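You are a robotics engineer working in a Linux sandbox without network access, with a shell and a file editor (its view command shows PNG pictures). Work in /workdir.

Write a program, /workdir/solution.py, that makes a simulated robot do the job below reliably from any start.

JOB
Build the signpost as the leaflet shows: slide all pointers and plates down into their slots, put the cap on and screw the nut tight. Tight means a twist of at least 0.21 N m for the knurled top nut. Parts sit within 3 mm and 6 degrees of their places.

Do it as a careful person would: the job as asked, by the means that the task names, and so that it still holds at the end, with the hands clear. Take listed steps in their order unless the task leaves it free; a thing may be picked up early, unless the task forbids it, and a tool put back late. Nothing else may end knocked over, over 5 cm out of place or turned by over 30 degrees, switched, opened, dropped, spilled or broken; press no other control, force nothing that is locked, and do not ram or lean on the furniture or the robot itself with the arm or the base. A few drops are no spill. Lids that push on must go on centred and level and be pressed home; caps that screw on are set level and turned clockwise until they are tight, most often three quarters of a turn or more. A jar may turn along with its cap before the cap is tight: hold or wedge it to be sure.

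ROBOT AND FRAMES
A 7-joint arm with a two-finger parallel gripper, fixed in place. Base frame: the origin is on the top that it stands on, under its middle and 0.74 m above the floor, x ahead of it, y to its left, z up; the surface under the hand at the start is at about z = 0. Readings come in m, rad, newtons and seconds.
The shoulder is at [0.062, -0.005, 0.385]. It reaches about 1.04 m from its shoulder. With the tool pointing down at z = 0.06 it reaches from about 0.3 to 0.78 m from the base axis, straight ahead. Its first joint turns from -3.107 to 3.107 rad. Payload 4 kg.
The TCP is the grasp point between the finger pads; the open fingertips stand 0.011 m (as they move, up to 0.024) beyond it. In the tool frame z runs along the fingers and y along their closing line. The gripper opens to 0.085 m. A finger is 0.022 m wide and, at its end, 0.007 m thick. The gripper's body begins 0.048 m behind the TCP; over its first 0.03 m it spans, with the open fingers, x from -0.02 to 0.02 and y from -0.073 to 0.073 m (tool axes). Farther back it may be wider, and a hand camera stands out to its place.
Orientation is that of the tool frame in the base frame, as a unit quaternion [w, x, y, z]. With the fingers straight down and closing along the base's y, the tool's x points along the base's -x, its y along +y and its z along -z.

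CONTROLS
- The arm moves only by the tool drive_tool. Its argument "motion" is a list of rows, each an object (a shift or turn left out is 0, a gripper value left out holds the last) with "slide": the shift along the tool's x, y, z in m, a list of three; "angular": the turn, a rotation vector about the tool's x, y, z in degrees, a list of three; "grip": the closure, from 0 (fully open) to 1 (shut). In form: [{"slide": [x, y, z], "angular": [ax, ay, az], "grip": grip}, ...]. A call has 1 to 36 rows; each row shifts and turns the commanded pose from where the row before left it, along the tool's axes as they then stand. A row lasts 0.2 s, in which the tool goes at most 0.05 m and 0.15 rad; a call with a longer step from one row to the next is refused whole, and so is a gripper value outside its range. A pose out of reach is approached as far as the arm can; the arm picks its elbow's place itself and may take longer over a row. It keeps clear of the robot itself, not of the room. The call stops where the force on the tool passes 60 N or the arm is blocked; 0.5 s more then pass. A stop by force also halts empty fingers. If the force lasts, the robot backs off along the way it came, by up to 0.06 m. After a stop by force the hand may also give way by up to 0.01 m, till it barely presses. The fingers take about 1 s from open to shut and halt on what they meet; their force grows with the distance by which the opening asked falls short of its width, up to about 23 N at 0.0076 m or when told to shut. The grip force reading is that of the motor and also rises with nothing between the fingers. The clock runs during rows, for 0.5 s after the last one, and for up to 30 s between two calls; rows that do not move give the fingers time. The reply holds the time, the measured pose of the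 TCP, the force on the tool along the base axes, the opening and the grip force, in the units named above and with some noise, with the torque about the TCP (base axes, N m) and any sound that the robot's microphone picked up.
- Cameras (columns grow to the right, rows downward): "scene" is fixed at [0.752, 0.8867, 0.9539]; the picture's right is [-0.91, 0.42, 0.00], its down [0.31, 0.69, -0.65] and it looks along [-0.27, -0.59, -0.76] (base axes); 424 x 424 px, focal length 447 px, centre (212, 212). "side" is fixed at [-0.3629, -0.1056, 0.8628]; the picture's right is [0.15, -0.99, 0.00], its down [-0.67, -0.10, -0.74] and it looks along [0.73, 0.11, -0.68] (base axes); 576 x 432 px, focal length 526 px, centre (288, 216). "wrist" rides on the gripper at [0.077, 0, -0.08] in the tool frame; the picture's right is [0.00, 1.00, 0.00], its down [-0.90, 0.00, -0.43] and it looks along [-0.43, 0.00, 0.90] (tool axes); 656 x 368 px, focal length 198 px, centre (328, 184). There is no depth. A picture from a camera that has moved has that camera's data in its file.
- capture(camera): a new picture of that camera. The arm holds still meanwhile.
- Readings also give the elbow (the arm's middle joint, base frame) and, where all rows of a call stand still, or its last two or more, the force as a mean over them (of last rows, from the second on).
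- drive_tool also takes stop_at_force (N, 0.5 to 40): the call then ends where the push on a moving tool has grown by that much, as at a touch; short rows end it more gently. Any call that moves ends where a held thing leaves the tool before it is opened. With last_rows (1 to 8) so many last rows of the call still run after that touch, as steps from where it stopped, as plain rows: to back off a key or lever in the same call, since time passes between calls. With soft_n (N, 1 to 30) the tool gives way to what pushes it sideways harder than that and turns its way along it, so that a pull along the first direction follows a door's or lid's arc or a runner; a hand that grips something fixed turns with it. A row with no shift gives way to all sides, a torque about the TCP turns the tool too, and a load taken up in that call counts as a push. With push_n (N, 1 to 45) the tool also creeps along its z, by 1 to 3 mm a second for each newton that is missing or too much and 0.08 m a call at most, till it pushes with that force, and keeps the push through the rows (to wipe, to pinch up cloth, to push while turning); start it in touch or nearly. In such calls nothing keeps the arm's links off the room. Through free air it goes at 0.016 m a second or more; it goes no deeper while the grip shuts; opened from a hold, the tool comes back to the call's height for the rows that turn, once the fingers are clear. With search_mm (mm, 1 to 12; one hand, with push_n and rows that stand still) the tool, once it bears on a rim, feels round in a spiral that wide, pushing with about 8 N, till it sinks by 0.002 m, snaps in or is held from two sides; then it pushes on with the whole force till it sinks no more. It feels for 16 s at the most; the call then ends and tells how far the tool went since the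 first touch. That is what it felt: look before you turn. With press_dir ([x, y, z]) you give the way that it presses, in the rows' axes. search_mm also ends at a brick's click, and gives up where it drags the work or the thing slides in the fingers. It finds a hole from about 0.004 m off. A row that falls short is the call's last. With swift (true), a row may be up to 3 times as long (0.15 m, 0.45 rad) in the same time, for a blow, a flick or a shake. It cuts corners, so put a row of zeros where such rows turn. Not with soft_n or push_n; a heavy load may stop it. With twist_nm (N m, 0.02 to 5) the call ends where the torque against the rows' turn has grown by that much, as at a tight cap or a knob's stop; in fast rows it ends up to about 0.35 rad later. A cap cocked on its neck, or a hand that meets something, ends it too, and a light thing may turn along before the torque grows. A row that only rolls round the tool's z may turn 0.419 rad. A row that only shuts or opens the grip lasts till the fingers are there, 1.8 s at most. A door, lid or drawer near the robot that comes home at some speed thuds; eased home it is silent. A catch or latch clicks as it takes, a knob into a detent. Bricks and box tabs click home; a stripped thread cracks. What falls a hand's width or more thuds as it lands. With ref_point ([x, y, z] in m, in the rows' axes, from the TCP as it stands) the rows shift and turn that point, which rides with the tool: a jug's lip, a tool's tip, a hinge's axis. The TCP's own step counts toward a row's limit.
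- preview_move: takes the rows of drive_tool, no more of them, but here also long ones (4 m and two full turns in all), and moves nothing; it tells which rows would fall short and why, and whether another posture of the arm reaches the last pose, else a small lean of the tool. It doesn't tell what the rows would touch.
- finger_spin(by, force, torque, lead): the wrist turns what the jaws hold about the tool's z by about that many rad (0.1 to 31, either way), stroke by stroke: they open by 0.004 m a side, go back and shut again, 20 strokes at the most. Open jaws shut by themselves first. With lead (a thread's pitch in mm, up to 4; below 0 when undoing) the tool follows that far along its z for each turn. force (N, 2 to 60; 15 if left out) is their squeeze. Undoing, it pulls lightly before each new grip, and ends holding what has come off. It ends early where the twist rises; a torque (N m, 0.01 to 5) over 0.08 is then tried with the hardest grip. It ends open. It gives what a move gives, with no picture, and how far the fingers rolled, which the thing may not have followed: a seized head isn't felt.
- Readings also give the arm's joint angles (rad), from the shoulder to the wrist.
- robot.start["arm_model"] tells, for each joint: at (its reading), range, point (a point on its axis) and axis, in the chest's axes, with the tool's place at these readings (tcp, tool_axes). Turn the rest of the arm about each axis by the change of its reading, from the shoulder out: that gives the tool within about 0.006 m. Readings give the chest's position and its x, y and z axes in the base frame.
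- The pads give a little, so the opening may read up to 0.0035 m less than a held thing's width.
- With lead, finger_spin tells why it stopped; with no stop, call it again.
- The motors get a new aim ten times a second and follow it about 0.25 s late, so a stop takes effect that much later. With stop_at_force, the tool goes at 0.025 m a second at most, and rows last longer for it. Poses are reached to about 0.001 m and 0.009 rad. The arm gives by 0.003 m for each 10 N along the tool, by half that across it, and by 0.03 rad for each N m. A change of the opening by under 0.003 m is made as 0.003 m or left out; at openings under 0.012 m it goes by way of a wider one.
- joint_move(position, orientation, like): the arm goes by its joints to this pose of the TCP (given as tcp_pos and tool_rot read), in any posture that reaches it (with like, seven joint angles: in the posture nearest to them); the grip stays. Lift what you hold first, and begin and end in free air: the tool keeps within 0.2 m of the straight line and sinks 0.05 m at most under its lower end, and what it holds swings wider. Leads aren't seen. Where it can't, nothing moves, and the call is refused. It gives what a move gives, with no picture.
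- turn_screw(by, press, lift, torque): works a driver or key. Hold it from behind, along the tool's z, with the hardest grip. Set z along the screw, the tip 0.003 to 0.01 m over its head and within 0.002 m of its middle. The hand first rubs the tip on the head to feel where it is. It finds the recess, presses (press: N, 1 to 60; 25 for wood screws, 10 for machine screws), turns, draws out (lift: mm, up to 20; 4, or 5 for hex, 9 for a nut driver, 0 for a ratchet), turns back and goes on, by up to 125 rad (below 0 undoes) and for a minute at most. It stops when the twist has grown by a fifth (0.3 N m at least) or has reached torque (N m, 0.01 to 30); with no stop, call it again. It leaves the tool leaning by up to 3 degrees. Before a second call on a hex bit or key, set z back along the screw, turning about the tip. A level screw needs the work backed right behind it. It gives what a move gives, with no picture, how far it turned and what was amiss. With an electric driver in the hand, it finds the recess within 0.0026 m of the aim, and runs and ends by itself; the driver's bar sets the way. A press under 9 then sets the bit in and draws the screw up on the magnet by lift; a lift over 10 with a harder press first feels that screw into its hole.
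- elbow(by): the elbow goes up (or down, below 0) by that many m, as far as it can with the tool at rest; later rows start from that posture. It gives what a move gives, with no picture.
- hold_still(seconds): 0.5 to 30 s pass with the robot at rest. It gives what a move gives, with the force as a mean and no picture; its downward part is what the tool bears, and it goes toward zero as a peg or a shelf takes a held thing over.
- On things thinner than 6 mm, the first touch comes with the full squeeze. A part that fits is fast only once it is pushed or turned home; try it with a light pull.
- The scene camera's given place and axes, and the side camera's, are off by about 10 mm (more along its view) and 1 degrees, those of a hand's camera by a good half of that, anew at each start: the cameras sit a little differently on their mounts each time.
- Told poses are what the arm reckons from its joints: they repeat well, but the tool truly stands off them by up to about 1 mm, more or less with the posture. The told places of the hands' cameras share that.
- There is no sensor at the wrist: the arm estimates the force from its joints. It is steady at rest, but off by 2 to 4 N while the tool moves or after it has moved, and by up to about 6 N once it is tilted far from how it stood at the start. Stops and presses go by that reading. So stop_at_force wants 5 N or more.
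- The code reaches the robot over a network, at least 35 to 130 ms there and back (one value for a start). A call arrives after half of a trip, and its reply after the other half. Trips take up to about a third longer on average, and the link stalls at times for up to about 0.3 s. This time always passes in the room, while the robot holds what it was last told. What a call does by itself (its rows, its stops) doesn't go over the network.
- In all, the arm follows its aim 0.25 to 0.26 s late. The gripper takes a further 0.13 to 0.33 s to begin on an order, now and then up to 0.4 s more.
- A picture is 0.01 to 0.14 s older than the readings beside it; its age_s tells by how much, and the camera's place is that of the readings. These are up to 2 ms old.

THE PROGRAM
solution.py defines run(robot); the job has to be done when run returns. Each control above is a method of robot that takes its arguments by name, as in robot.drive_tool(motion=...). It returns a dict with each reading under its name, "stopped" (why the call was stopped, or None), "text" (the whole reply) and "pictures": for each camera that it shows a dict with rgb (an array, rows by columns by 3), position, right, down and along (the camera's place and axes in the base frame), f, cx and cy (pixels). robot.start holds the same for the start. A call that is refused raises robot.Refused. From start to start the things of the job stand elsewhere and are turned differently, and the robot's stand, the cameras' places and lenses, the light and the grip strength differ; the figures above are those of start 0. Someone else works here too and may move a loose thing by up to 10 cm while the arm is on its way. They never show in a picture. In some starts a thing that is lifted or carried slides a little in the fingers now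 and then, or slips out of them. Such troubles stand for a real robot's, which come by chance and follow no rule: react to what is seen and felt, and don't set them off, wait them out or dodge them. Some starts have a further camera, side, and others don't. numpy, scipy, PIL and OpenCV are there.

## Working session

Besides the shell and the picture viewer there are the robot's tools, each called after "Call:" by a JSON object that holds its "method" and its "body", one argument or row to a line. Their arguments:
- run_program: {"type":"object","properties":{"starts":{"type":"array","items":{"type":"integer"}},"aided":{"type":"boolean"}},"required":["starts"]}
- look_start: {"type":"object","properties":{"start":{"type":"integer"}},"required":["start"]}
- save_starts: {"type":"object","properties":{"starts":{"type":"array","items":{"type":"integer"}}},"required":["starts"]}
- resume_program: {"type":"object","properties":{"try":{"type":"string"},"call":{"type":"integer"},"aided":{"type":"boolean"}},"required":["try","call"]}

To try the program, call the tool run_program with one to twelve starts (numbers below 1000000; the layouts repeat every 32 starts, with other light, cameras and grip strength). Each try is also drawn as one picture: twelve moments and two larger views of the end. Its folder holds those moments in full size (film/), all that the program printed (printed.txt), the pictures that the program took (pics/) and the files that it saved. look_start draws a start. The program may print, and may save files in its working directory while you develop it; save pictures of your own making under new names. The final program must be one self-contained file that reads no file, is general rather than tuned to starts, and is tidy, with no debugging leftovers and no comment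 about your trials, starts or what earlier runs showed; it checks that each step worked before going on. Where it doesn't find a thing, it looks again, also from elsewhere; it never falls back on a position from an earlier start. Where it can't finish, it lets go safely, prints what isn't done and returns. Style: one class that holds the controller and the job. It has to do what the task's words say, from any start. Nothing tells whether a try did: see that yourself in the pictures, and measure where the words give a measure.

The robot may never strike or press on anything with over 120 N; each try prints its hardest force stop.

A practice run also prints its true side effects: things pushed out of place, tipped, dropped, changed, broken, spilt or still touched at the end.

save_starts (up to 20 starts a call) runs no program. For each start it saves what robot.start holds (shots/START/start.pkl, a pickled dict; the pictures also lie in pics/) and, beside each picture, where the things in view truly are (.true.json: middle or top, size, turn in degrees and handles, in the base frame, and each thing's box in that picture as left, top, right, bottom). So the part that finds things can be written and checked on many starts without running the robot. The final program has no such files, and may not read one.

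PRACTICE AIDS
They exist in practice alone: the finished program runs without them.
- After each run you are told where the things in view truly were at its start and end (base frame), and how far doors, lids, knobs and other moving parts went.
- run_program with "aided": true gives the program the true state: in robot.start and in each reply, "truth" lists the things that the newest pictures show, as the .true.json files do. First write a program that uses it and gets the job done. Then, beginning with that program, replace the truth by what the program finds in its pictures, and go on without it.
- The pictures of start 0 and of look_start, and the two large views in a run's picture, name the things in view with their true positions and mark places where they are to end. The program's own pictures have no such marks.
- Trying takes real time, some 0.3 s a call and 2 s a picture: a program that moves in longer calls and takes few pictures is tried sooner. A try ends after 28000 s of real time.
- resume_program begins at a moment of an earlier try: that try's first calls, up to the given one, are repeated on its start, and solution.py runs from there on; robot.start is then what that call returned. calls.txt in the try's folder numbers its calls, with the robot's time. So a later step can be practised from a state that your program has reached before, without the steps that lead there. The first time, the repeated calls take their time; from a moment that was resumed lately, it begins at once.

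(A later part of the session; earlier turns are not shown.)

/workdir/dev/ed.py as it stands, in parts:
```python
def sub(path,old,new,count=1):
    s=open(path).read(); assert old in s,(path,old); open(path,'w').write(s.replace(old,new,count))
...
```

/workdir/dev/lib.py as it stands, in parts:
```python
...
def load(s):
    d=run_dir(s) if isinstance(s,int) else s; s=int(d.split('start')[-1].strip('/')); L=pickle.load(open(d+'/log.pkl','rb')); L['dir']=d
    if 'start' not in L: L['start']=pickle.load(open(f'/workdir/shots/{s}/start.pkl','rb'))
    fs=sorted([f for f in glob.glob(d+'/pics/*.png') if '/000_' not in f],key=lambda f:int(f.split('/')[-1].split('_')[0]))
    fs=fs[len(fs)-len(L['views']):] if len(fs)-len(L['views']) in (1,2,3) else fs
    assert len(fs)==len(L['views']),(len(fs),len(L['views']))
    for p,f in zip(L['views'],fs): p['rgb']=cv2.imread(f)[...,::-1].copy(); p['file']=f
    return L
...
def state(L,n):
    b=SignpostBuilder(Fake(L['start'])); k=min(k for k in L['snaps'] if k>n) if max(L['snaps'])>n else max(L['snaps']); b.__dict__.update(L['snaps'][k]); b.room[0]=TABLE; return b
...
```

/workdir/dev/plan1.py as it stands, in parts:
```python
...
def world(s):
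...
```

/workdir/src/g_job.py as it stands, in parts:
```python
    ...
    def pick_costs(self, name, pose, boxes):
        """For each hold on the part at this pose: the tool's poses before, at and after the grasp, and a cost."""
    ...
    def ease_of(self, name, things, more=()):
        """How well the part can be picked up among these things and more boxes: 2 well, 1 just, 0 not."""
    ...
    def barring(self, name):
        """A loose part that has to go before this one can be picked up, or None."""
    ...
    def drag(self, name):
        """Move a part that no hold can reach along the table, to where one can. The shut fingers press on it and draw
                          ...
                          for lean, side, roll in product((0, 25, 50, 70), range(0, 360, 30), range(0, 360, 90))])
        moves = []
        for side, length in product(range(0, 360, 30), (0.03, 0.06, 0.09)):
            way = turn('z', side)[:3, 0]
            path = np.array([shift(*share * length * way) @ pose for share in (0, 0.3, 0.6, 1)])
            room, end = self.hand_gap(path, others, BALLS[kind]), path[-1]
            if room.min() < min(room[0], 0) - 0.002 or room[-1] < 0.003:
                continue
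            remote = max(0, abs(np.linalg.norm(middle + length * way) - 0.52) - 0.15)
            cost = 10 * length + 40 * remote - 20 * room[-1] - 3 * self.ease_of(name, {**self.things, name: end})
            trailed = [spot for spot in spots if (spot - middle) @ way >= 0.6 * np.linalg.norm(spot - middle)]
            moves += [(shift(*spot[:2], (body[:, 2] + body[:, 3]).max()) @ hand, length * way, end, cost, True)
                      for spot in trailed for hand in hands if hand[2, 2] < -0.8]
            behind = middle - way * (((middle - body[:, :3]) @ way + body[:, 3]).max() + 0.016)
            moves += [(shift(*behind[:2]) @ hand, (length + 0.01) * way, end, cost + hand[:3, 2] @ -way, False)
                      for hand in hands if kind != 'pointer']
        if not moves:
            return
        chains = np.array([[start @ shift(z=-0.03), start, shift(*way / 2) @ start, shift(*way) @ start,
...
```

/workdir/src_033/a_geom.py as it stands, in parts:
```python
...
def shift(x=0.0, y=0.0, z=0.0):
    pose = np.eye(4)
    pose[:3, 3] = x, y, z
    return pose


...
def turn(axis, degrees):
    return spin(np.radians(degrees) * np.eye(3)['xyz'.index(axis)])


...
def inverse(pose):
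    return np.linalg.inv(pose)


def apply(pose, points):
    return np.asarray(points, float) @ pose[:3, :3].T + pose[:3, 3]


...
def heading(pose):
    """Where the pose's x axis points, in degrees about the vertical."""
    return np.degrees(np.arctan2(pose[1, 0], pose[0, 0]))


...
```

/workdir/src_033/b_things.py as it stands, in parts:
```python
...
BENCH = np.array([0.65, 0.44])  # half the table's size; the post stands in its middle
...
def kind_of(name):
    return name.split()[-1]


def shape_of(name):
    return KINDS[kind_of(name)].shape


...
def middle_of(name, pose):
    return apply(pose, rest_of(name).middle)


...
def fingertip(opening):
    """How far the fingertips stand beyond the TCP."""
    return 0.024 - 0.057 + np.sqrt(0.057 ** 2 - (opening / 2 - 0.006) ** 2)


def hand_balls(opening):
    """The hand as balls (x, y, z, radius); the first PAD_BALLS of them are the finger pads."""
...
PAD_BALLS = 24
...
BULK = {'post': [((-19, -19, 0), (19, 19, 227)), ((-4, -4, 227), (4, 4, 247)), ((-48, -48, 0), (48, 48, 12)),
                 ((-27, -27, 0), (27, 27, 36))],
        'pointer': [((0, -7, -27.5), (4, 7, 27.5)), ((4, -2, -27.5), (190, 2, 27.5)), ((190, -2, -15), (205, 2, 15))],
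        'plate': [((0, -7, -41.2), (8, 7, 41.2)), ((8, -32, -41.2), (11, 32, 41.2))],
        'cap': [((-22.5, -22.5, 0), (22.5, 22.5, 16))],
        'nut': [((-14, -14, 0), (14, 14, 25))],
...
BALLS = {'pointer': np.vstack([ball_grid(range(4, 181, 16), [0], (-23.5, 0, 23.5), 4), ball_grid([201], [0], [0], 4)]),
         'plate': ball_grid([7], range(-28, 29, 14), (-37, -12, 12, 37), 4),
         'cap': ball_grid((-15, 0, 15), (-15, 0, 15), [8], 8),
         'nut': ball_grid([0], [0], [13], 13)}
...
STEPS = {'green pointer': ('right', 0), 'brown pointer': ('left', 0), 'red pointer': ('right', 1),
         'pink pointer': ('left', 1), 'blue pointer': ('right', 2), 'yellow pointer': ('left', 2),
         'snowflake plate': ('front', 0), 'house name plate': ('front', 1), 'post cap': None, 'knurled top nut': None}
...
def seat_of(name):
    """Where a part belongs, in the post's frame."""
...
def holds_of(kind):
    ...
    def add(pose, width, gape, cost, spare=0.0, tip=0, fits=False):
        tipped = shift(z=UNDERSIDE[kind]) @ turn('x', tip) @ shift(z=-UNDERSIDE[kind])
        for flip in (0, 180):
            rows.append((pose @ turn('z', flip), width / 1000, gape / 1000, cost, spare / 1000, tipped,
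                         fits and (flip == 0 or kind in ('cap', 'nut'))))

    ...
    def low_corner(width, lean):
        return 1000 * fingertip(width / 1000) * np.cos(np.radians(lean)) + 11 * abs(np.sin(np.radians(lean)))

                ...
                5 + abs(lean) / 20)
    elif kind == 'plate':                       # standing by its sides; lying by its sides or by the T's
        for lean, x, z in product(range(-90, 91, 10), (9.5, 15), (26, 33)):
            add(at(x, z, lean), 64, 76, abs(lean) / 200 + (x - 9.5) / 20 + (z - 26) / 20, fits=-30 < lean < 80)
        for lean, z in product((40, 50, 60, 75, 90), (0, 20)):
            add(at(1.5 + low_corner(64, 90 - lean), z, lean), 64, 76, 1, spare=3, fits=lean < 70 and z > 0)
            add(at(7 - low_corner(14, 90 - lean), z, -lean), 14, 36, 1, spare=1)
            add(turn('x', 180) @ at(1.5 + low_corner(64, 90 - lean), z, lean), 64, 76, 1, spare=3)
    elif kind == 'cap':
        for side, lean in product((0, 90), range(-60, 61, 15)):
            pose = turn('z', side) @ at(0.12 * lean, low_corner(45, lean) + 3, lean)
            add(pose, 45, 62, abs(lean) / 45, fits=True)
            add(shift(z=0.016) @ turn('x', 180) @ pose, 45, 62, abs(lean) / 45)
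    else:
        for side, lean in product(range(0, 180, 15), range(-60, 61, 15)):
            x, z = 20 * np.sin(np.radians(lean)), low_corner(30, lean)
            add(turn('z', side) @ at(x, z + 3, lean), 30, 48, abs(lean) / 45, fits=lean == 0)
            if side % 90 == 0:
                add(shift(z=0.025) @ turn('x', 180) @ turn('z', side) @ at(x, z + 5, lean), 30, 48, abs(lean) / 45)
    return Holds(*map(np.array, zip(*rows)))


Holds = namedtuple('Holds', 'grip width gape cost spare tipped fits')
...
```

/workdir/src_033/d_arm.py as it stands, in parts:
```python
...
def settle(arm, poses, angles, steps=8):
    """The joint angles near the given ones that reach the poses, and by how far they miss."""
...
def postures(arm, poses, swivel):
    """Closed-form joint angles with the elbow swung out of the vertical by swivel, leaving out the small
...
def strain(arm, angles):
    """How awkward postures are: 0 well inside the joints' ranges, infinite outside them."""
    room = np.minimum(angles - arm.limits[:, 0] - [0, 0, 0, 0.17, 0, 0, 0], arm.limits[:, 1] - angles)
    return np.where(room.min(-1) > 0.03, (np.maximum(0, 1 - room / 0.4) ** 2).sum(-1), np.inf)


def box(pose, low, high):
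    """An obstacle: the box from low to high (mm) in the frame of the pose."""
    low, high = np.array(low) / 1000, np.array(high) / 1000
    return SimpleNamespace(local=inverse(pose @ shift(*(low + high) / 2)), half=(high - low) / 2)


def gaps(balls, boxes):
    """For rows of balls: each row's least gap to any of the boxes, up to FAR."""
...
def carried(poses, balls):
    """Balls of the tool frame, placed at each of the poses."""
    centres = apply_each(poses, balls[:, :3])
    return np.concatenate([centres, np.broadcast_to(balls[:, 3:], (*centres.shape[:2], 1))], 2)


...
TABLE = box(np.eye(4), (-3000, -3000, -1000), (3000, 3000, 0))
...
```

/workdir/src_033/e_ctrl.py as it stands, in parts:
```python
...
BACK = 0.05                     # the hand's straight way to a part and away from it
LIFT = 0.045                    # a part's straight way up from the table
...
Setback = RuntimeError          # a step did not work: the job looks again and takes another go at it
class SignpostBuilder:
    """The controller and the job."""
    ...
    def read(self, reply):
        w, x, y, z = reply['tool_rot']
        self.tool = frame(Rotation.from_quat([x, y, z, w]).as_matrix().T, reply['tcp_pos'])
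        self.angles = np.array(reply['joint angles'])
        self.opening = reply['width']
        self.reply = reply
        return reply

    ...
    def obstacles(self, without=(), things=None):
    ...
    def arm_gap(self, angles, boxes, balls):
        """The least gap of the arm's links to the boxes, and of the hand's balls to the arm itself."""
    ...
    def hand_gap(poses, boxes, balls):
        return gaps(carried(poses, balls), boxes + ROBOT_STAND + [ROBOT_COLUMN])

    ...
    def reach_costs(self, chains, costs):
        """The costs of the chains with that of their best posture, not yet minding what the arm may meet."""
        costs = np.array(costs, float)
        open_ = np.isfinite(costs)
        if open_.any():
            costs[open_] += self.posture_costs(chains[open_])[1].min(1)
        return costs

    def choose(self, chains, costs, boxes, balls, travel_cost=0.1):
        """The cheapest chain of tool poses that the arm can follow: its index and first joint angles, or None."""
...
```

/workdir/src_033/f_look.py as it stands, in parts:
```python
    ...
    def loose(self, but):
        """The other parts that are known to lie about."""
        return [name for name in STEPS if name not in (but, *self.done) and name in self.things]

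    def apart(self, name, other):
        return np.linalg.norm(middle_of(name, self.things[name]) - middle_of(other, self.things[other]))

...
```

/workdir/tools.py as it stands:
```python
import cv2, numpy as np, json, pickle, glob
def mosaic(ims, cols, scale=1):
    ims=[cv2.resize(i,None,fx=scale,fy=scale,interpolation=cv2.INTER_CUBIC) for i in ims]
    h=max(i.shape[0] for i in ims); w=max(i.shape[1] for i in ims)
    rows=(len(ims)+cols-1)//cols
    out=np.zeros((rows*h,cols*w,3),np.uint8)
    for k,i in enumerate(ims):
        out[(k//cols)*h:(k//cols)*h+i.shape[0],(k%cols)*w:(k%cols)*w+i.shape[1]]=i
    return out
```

View /workdir/runs/033_start58/film.png

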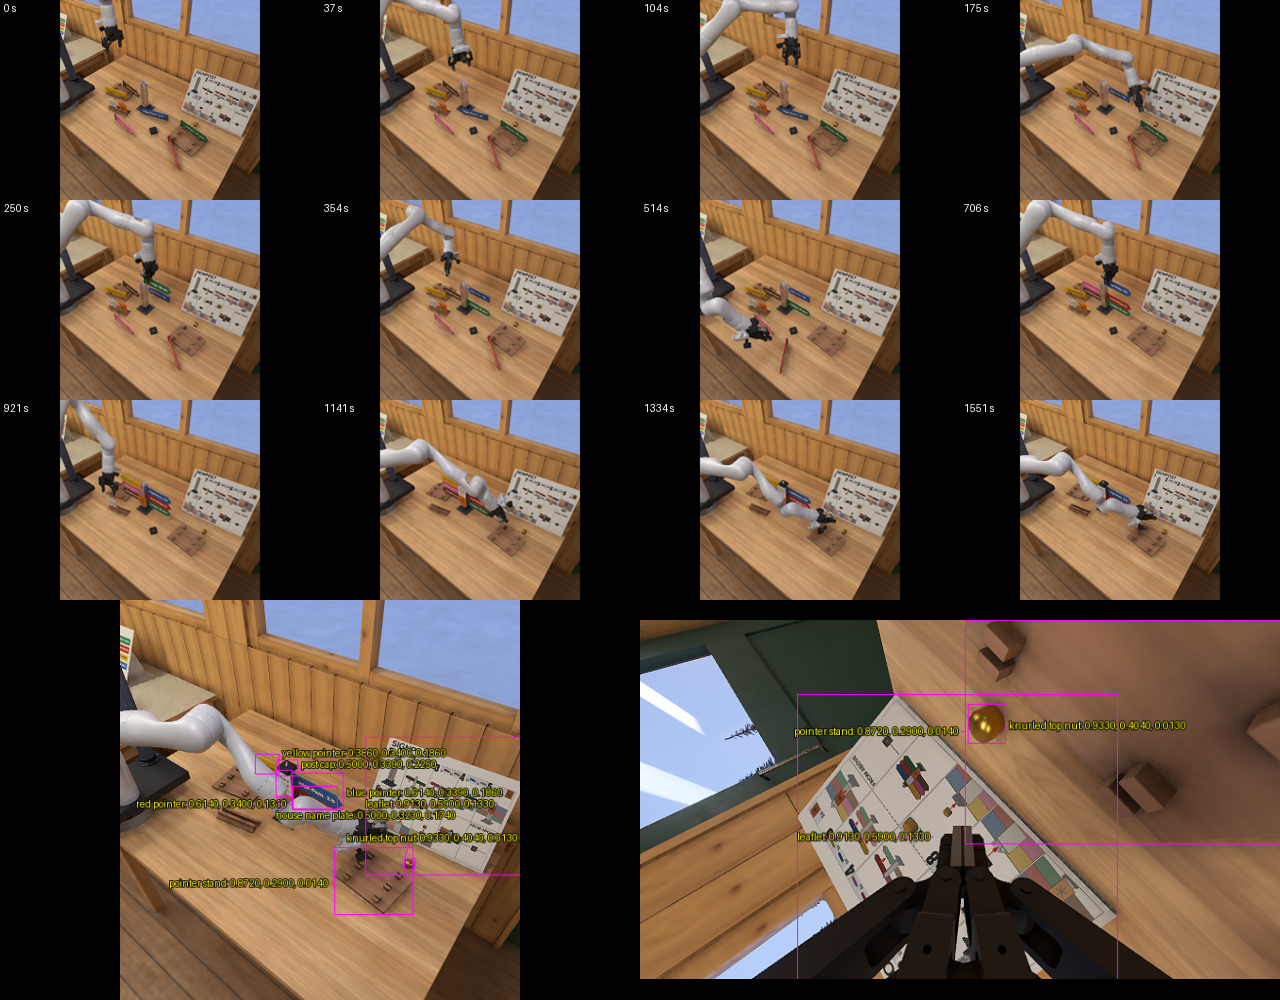

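```bash
cd /workdir && export OMP_NUM_THREADS=1 OPENBLAS_NUM_THREADS=1 && cat > tmp/n4.py <<'E'
exec(open('/workdir/dev/lib.py').read())
L=pickle.load(open('/workdir/runs/033_start58/log.pkl','rb')); name='knurled top nut'
for n in (176,191,560):
    b=state(L,n); pose=b.things[name]; print(n,middle_of(name,pose).round(3),[ (k,middle_of(k,P).round(2)[:2]) for k,P in b.things.items() if k in b.loose(name) and b.apart(name,k)<.4])
    boxes=b.obstacles([name]); others=[x for x in boxes if x is not TABLE]
    ch,c=b.pick_costs(name,pose,boxes); rc=b.reach_costs(ch,np.zeros(len(c))); balls=hand_balls(.048); itself=[box(pose,*x) for x in BULK['nut']]
    for k in np.flatnonzero(np.isfinite(rc))[::2]:
        at=ch[k:k+1,1]; per={m:b.hand_gap(at,[box(P,*x) for x in BULK[kind_of(m)]],balls)[0] for m,P in b.things.items() if m!=name}; m=min(per,key=per.get)
        one=np.full(len(c),np.inf); one[k]=one[k+1]=0
        print(' ',k,at[0,:3,2].round(2),c[k].round(1),rc[k].round(1),m,round(per[m]*1e3),'table',(gaps(carried(at,balls[PAD_BALLS:]),[TABLE])*1e3).round(),'arm ok',b.choose(ch,one,b.obstacles(),hand_balls(.05)) is not None)
E
python tmp/n4.py
```

```text
176 [0.861 0.421 0.012] [('red pointer', array([0.87, 0.15])), ('blue pointer', array([0.5 , 0.49])), ('post cap', array([0.67, 0.22]))]
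  0 [ 0.79  0.35 -0.5 ] inf 0.5 green pointer -17 table [-14.] arm ok False
  4 [ 0.65  0.28 -0.71] inf 0.4 green pointer -12 table [21.] arm ok True
  36 [ 0.68  0.54 -0.5 ] inf 0.0 green pointer -16 table [-15.] arm ok False
  38 [ 0.55  0.44 -0.71] inf 0.0 green pointer -19 table [21.] arm ok True
  54 [ 0.51  0.7  -0.5 ] inf 0.0 second rack -20 table [-15.] arm ok True
  56 [ 0.42  0.57 -0.71] 1.2 0.1 second rack 9 table [21.] arm ok True
  232 [ 0.86 -0.1  -0.5 ] inf 0.2 leaflet -20 table [18.] arm ok False
  248 [ 0.7   0.11 -0.71] 2.4 0.0 leaflet 4 table [28.] arm ok True
  250 [ 0.86  0.13 -0.5 ] inf 0.0 second rack 1 table [18.] arm ok False
191 [0.924 0.398 0.012] [('red pointer', array([0.87, 0.15])), ('post cap', array([0.67, 0.22]))]
  0 [ 0.75  0.43 -0.5 ] inf 0.4 second rack -25 table [-15.] arm ok True
  36 [ 0.61  0.61 -0.5 ] inf 0.2 second rack -25 table [-15.] arm ok True
  250 [ 0.84  0.22 -0.5 ] inf 0.0 second rack -4 table [18.] arm ok False
560 [0.933 0.403 0.012] []
  0 [ 0.78  0.39 -0.5 ] inf 0.7 second rack -25 table [-15.] arm ok False
  36 [ 0.65  0.57 -0.5 ] inf 0.3 second rack -25 table [-15.] arm ok True
  250 [ 0.85  0.17 -0.5 ] inf 0.2 second rack 3 table [18.] arm ok False
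```

```bash
cd /workdir && export OMP_NUM_THREADS=1 OPENBLAS_NUM_THREADS=1 && sed -i 's/for k in np.flatnonzero(np.isfinite(rc))\[::2\]:/for k in np.flatnonzero(np.isfinite(rc)\&(ch[:,1,2,0]>0)):/; s/one\[k\]=one\[k+1\]=0/one[k]=0/; s/for n in (176,191,560)/for n in (191,560)/' tmp/n4.py && python tmp/n4.py && python - <<'E'
exec(open('/workdir/dev/lib.py').read())
L=pickle.load(open('/workdir/runs/033_start58/log.pkl','rb'))
for n in range(192,200):
    s=L['snaps'].get(n)
    if s: print(n,(apply(s['tool'],[0,0,fingertip(0)])*1e3).round(),s['tool'][:3,2].round(2),s['angles'].round(2))
E
```

```text
191 [0.924 0.398 0.012] [('red pointer', array([0.87, 0.15])), ('post cap', array([0.67, 0.22]))]
  1 [ 0.75  0.43 -0.5 ] inf 0.4 second rack -10 table [18.] arm ok True
  37 [ 0.61  0.61 -0.5 ] inf 0.2 second rack -6 table [18.] arm ok True
  250 [ 0.84  0.22 -0.5 ] inf 0.0 second rack -4 table [18.] arm ok False
560 [0.933 0.403 0.012] []
  1 [ 0.78  0.39 -0.5 ] inf 0.7 second rack -10 table [18.] arm ok False
  37 [ 0.65  0.57 -0.5 ] inf 0.3 second rack -7 table [18.] arm ok True
  250 [ 0.85  0.17 -0.5 ] inf 0.2 second rack 3 table [18.] arm ok False
192 [879. 358.  78.] [ 0.71 -0.13 -0.69] [0.61 1.45 0.02 0.53 0.85 0.71 0.65]
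193 [879. 358.  78.] [ 0.71 -0.12 -0.69] [0.61 1.45 0.02 0.53 0.85 0.71 0.65]
194 [730. 390. 139.] [ 0.41  0.18 -0.89] [ 0.69  1.04  0.3   1.1  -0.33  0.58  1.04]
195 [719. 304. 332.] [ 0.66  0.38 -0.64] [ 0.78  0.62  0.61  1.69 -1.6   0.42  1.5 ]
196 [879. 372.  32.] [ 0.67  0.38 -0.64] [ 0.53  1.41  0.36  0.93 -1.95  0.29  1.72]
197 [898. 384.  11.] [ 0.67  0.38 -0.64] [ 0.51  1.5   0.37  0.75 -1.66  0.26  1.4 ]
198 [914. 392.  13.] [ 0.67  0.38 -0.64] [ 0.52  1.56  0.5   0.61 -1.47  0.31  1.07]
199 [894. 381.  31.] [ 0.67  0.38 -0.64] [ 0.5   1.44  0.32  0.82 -1.68  0.25  1.47]
```

```bash
cd /workdir && export OMP_NUM_THREADS=1 OPENBLAS_NUM_THREADS=1 && cat > tmp/n5.py <<'E'
exec(open('/workdir/dev/lib.py').read())
L=pickle.load(open('/workdir/runs/033_start58/log.pkl','rb')); name='knurled top nut'
for n in (191,560):
    b=state(L,n); pose=shift(*b.things[name][:3,3]); boxes=b.obstacles([name]); others=[x for x in boxes if x is not TABLE]
    W=list(product(range(0,90,5),(45,50,55,60,65),(3,8)))
    at=np.array([pose@turn('z',180+a)@shift(.001*20*np.sin(np.radians(l))-.0008*(h-3),0,fingertip(.03)*np.cos(np.radians(l))+.011*np.sin(np.radians(l))+h/1000)@turn('y',180+l)@turn('z',f) for a,l,h in W for f in (0,180)])
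    W=[w+(f,) for w in W for f in (0,180)]
    ch=np.stack([at@shift(z=-BACK),at,shift(z=LIFT)@at],1); rc=b.reach_costs(ch,np.zeros(len(at)))
    for gape in (.048,.038):
        g=np.min([b.hand_gap(at@shift(z=-k),others,hand_balls(gape)) for k in (0,.025,.05)]+[gaps(carried(at,hand_balls(gape)[PAD_BALLS:]),[TABLE])],0); out=[]
        for k in np.argsort(-g):
            if np.isfinite(rc[k]) and g[k]>-.003:
                one=np.full(len(at),np.inf); one[k]=0
                if b.choose(ch,one,b.obstacles(),hand_balls(.05)): out.append((W[k],round(g[k]*1e3)))
        print(n,gape,out[:10])
E
python tmp/n5.py
```

```text
191 0.048 [((25, 50, 8, 0), 10), ((20, 50, 8, 0), 9), ((15, 50, 8, 0), 9), ((30, 50, 8, 0), 9), ((10, 55, 8, 0), 8), ((15, 55, 8, 0), 8), ((35, 50, 8, 0), 6), ((10, 50, 3, 0), 6), ((15, 50, 3, 0), 6), ((10, 55, 3, 0), 6)]
191 0.038 [((20, 50, 8, 0), 13), ((15, 50, 8, 0), 13), ((25, 50, 8, 0), 13), ((10, 55, 8, 0), 13), ((10, 50, 3, 0), 10), ((15, 50, 3, 0), 10), ((10, 55, 3, 0), 9), ((30, 50, 8, 0), 9), ((20, 50, 3, 0), 9), ((25, 50, 3, 0), 9)]
560 0.048 [((40, 55, 8, 0), 2), ((35, 55, 8, 0), 2), ((40, 60, 8, 0), -2), ((35, 55, 3, 0), -3), ((40, 55, 3, 0), -3)]
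560 0.038 [((40, 55, 8, 0), 1), ((35, 55, 8, 0), 1), ((40, 60, 8, 0), -2)]
```

```bash
cd /workdir && export OMP_NUM_THREADS=1 OPENBLAS_NUM_THREADS=1 && python - <<'E'
exec(open('dev/ed.py').read())
s=open('src/b_things.py').read()
a=s.index("    elif kind == 'cap':\n        for side, lean"); b=s.index("    return Holds(")
open('src/b_things.py','w').write(s[:a]+'''    else:                                       # from above, whichever way up; steep leans for the far parts
        width, height, sides = (45, 0.016, (0, 90)) if kind == 'cap' else (30, 0.025, range(0, 180, 15))
        slants = [(lean, 3) for lean in range(-30, 31, 15)] + list(product(range(40, 66, 5), (3, 8)))
        for side, (lean, up) in product(sides, slants + [(-lean, up) for lean, up in slants[5:]]):
            x = (7 if kind == 'cap' else 20 - (up - 3)) * np.sin(np.radians(lean))
            pose, cost = turn('z', side) @ at(x, low_corner(width, lean) + up, lean), abs(lean) / 45 + (up - 3) / 10
            add(pose, width, width + 17, cost, fits=up == 3 and (kind == 'cap' or lean == 0))
            if side % 90 == 0:
                add(shift(z=height) @ turn('x', 180) @ shift(z=0.002 * (kind == 'nut')) @ pose, width, width + 17, cost)
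'''+s[b:])
sub('src/g_job.py','''            remote = max(0, abs(np.linalg.norm(middle + length * way) - 0.52) - 0.15)
            cost = 10 * length + 40 * remote - 20 * room[-1] - 3 * self.ease_of(name, {**self.things, name: end})
''','''            before, after = (max(0.15, abs(np.linalg.norm(spot) - 0.52)) for spot in (middle, middle + length * way))
            ease = self.ease_of(name, {**self.things, name: end})
            if not ease and after > before + 0.002:     # further from the ring where the arm works best
                continue
            cost = 10 * length + 40 * after - 20 * room[-1] - 3 * ease
''')
E
cat > dev/mc1.py <<'E'
exec(open('/workdir/dev/plan1.py').read().split("if __name__")[0])
class Done(Exception): pass
def gtb(b,chains,costs,travel_cost=.1):
    k=b.choose(chains,np.array(costs),b.obstacles(),hand_balls(0))
    if k is None: raise Setback('nodrag')
    return k[0]
SignpostBuilder.go_to_best=gtb; SignpostBuilder.set_fingers=SignpostBuilder.move=SignpostBuilder.drive=lambda *a,**k:None
rng=np.random.default_rng(int(sys.argv[2]))
for s in eval(sys.argv[1]):
    L,b=world(s)
    if b is None: continue
    base=dict(b.things); names=list(STEPS); out=[]; t0=time.time(); cnt=0
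    for i,n in enumerate(names):
        r=np.linalg.norm(middle_of(n,base[n])[:2])
        if .33<r<.8: continue
        for k in range(4):
            b.things={**base,**{m:b.post@seat_of(m) for m in names[:i]}}; b.done=names[:i]
            for _ in range(30):
                a=rng.uniform(0,6.28); P=shift(*rng.uniform(.05,.1)*np.array([np.cos(a),np.sin(a)]))@base[n]; P[2,3]-=apply(P,np.vstack(shape_of(n).corners))[:,2].min()
                m=middle_of(n,P)
                if b.hand_gap(P[None],[x for x in b.obstacles([n]) if x is not TABLE],BALLS[kind_of(n)])[0]>.008 and np.linalg.norm(m-b.arm.shoulder)<1.03 and (np.abs(apply(inverse(b.post),m)[:2])<BENCH-.06).all(): break
            else: continue
            b.things[n]=P; o=''; cnt+=1
            for _ in range(6):
                if b.ease_of(n,b.things): break
                x=b.barring(n)
                if x: o+='B'; b.things.pop(x); continue
                Q=b.things[n]
                try: b.drag(n)
                except Setback: o+='!!'; break
                if Q is b.things[n]: o+='!!0'; break
                o+='D'
            else: o+='!!L'
            if o: out.append('%s(%.3f,%.3f,%.0f)%s'%(n[:4],*m[:2],heading(P),o))
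    print(s,cnt,'%.0fs'%(time.time()-t0),' '.join(out),flush=True)
E
(timeout 1500 python dev/mc1.py 'range(0,32,2)' 0 > tmp/a.txt 2>&1 &) ; (timeout 1500 python dev/mc1.py 'range(1,32,2)' 1 > tmp/b.txt 2>&1 &); sleep 420; cat tmp/a.txt tmp/b.txt
```

```text
0 12 4s 
2 12 6s 
4 8 4s 
6 8 24s post(0.683,0.380,122)D post(0.795,0.377,122)!! post(0.729,0.346,122)D!!
8 0 0s 
10 4 2s 
12 6 3s 
14 8 3s 
16 4 2s 
18 14 6s 
20 4 2s 
22 8 4s 
24 12 31s knur(0.171,0.163,122)!! knur(0.265,0.227,122)!!
26 11 47s knur(0.786,0.417,-163)!! knur(0.796,0.435,-163)!! knur(0.768,0.450,-163)!! knur(0.917,0.428,-163)!!
28 12 6s 
30 7 4s 
1 8 5s 
3 8 19s hous(0.224,0.112,-130)D hous(0.167,0.010,-130)D hous(0.167,0.072,-130)D
5 12 7s 
7 8 20s hous(0.276,-0.020,-168)D hous(0.287,-0.081,-168)DD!!
9 8 3s 
11 4 2s 
15 8 4s 
17 14 6s 
19 8 4s 
21 8 5s 
23 11 30s knur(0.145,0.168,35)!! knur(0.174,0.174,35)!!
25 7 4s 
27 16 10s 
29 12 7s 
31 15 26s post(0.713,0.540,2)D post(0.729,0.544,2)D knur(0.747,0.649,138)!! knur(0.655,0.561,138)!!
```

```bash
cd /workdir && export OMP_NUM_THREADS=1 OPENBLAS_NUM_THREADS=1 && cat > tmp/n6.py <<'E'
exec(open('/workdir/dev/plan1.py').read().split("if __name__")[0])
name='knurled top nut'
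for s,xy in [(24,(.171,.163)),(24,(.265,.227)),(26,(.786,.417)),(26,(.768,.45)),(26,(.917,.428)),(23,(.145,.168)),(23,(.174,.174)),(31,(.747,.649)),(31,(.655,.561)),(6,(.795,.377))]:
    L,b=world(s); names=list(STEPS); b.things.update({m:b.post@seat_of(m) for m in names[:9]}); b.things.pop(name); pose=shift(*xy)
    boxes=b.obstacles(); others=[x for x in boxes if x is not TABLE]
    W=list(product(range(0,360,5),range(0,76,5),(0,180)))
    at=np.array([pose@turn('z',180+a)@shift(.02*np.sin(np.radians(l)),0,fingertip(.03)*np.cos(np.radians(l))+.011*np.sin(np.radians(l))+.003)@turn('y',180+l)@turn('z',f) for a,l,f in W])
    g=np.min([b.hand_gap(at@shift(z=-k),others,hand_balls(.047)) for k in (0,.025,.05)]+[gaps(carried(at,hand_balls(.047)[PAD_BALLS:]),[TABLE])],0)
    gl=b.hand_gap(shift(z=LIFT)@at,others,hand_balls(.03))
    print(s,xy,'post',b.post[:2,3].round(2),round(heading(b.post)),'orig',middle_of(name,world(s)[1].things[name])[:2].round(2),'hand ok',(g>.002).sum(),((g>.002)&(gl>.002)).sum())
    for sw in (0,.35,-.35,.7,-.7,1.05,-1.05,1.4,-1.4):
        res=[]
        for P in (at,at@shift(z=-BACK),shift(z=LIFT)@at):
            q,miss=settle(b.arm,P[g>.002],postures(b.arm,P[g>.002],sw)) if (g>.002).any() else (None,None)
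            if q is not None: res.append(np.where((miss<5e-4)&np.isfinite(strain(b.arm,q)),b.arm_gap(q,boxes,hand_balls(.05)),-1))
        if res:
            r=np.min(res,0); k=r.argmax()
            if r[k]>-.02: print('    sw',sw,'n',(r>.008).sum(),'best',round(r[k]*1e3),np.array(W)[g>.002][k],'only at:',(res[0]>.008).sum())
E
python tmp/n6.py
```

```text
24 (0.171, 0.163) post [0.26 0.3 ] 90 orig [0.21 0.19] hand ok 39 39
    sw 0 n 1 best 15 [220  10   0] only at: 7
    sw 0.35 n 8 best 20 [230  10   0] only at: 9
    sw -0.35 n 2 best 12 [235  15   0] only at: 6
    sw 0.7 n 9 best 20 [230  10   0] only at: 9
    sw -0.7 n 2 best 12 [235  15   0] only at: 3
    sw 1.05 n 9 best 20 [230  10   0] only at: 9
    sw -1.05 n 0 best 2 [220  15   0] only at: 0
    sw 1.4 n 9 best 20 [230  10   0] only at: 9
    sw -1.4 n 0 best -13 [220  15   0] only at: 0
24 (0.265, 0.227) post [0.26 0.3 ] 90 orig [0.21 0.19] hand ok 0 0
26 (0.786, 0.417) post [0.5  0.34] 0 orig [0.86 0.42] hand ok 527 527
    sw 0 n 0 best 6 [15 25  0] only at: 0
    sw 0.35 n 0 best 6 [15 25  0] only at: 0
    sw -0.35 n 0 best 6 [15 25  0] only at: 0
    sw 0.7 n 0 best 6 [15 25  0] only at: 0
    sw -0.7 n 0 best 6 [15 25  0] only at: 0
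    sw 1.05 n 0 best 6 [15 25  0] only at: 0
    sw -1.05 n 0 best 6 [15 25  0] only at: 0
    sw 1.4 n 0 best 6 [15 25  0] only at: 0
    sw -1.4 n 0 best 6 [15 25  0] only at: 0
26 (0.768, 0.45) post [0.5  0.34] 0 orig [0.86 0.42] hand ok 98 98
26 (0.917, 0.428) post [0.5  0.34] 0 orig [0.86 0.42] hand ok 742 742
    sw 0 n 0 best -4 [35 50  0] only at: 0
    sw 0.35 n 0 best -4 [35 50  0] only at: 0
    sw -0.35 n 0 best -4 [35 50  0] only at: 0
    sw 0.7 n 0 best -4 [35 50  0] only at: 0
    sw -0.7 n 0 best -4 [35 50  0] only at: 0
    sw 1.05 n 0 best -4 [35 50  0] only at: 0
    sw -1.05 n 0 best -4 [35 50  0] only at: 0
    sw 1.4 n 0 best -4 [35 50  0] only at: 0
    sw -1.4 n 0 best -4 [35 50  0] only at: 0
23 (0.145, 0.168) post [0.21 0.1 ] 89 orig [0.13 0.24] hand ok 0 0
23 (0.174, 0.174) post [0.21 0.1 ] 89 orig [0.13 0.24] hand ok 0 0
31 (0.747, 0.649) post [0.54 0.24] 45 orig [0.74 0.6 ] hand ok 346 346
31 (0.655, 0.561) post [0.54 0.24] 45 orig [0.74 0.6 ] hand ok 232 232
    sw 0 n 0 best -11 [95 35  0] only at: 0
    sw 0.35 n 0 best -11 [95 35  0] only at: 0
    sw -0.35 n 0 best -11 [95 35  0] only at: 0
    sw 0.7 n 0 best -11 [95 35  0] only at: 0
    sw -0.7 n 0 best -11 [95 35  0] only at: 0
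    sw 1.05 n 0 best -11 [95 35  0] only at: 0
    sw -1.05 n 0 best -11 [95 35  0] only at: 0
    sw 1.4 n 0 best -11 [95 35  0] only at: 0
    sw -1.4 n 0 best -11 [95 35  0] only at: 0
6 (0.795, 0.377) post [0.5  0.34] -1 orig [0.41 0.37] hand ok 1165 1164
    sw 0 n 12 best 78 [80 50  0] only at: 12
    sw 0.35 n 10 best 78 [80 50  0] only at: 10
    sw -0.35 n 16 best 78 [80 50  0] only at: 16
    sw 0.7 n 8 best 78 [80 50  0] only at: 8
    sw -0.7 n 16 best 78 [80 50  0] only at: 16
    sw 1.05 n 8 best 78 [80 50  0] only at: 8
    sw -1.05 n 15 best 78 [80 50  0] only at: 15
    sw 1.4 n 8 best 78 [80 50  0] only at: 8
    sw -1.4 n 13 best 78 [80 50  0] only at: 13
```

```bash
cd /workdir; ls; wc -l src/*.py; awk 'length>120 {print FILENAME": "FNR}' src/*.py; diff -r src src_033
```

```text
__pycache__
dev
mk.sh
nt.sh
pics
runs
sb.sh
shots
solution.py
src
src_022
src_023
src_029
src_030
src_030pre
src_033
start0
tmp
tools.py
v.png
   141 src/a_geom.py
   283 src/b_things.py
   524 src/c_vision.py
   129 src/d_arm.py
   257 src/e_ctrl.py
   258 src/f_look.py
   453 src/g_job.py
  2045 total
diff -r src/b_things.py src_033/b_things.py
258,264c258,266
<     else:                                       # from above, whichever way up; steep leans for the far parts
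<         width, height, sides = (45, 0.016, (0, 90)) if kind == 'cap' else (30, 0.025, range(0, 180, 15))
<         slants = [(lean, 3) for lean in range(-30, 31, 15)] + list(product(range(40, 66, 5), (3, 8)))
<         for side, (lean, up) in product(sides, slants + [(-lean, up) for lean, up in slants[5:]]):
<             x = (7 if kind == 'cap' else 20 - (up - 3)) * np.sin(np.radians(lean))
<             pose, cost = turn('z', side) @ at(x, low_corner(width, lean) + up, lean), abs(lean) / 45 + (up - 3) / 10
<             add(pose, width, width + 17, cost, fits=up == 3 and (kind == 'cap' or lean == 0))
---
>     elif kind == 'cap':
>         for side, lean in product((0, 90), range(-60, 61, 15)):
>             pose = turn('z', side) @ at(0.12 * lean, low_corner(45, lean) + 3, lean)
>             add(pose, 45, 62, abs(lean) / 45, fits=True)
>             add(shift(z=0.016) @ turn('x', 180) @ pose, 45, 62, abs(lean) / 45)
>     else:
>         for side, lean in product(range(0, 180, 15), range(-60, 61, 15)):
>             x, z = 20 * np.sin(np.radians(lean)), low_corner(30, lean)
>             add(turn('z', side) @ at(x, z + 3, lean), 30, 48, abs(lean) / 45, fits=lean == 0)
266c268
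<                 add(shift(z=height) @ turn('x', 180) @ shift(z=0.002 * (kind == 'nut')) @ pose, width, width + 17, cost)
---
>                 add(shift(z=0.025) @ turn('x', 180) @ turn('z', side) @ at(x, z + 5, lean), 30, 48, abs(lean) / 45)
diff -r src/g_job.py src_033/g_job.py
217,221c217,218
<             before, after = (max(0.15, abs(np.linalg.norm(spot) - 0.52)) for spot in (middle, middle + length * way))
<             ease = self.ease_of(name, {**self.things, name: end})
<             if not ease and after > before + 0.002:     # further from the ring where the arm works best
<                 continue
<             cost = 10 * length + 40 * after - 20 * room[-1] - 3 * ease
---
>             remote = max(0, abs(np.linalg.norm(middle + length * way) - 0.52) - 0.15)
>             cost = 10 * length + 40 * remote - 20 * room[-1] - 3 * self.ease_of(name, {**self.things, name: end})
```

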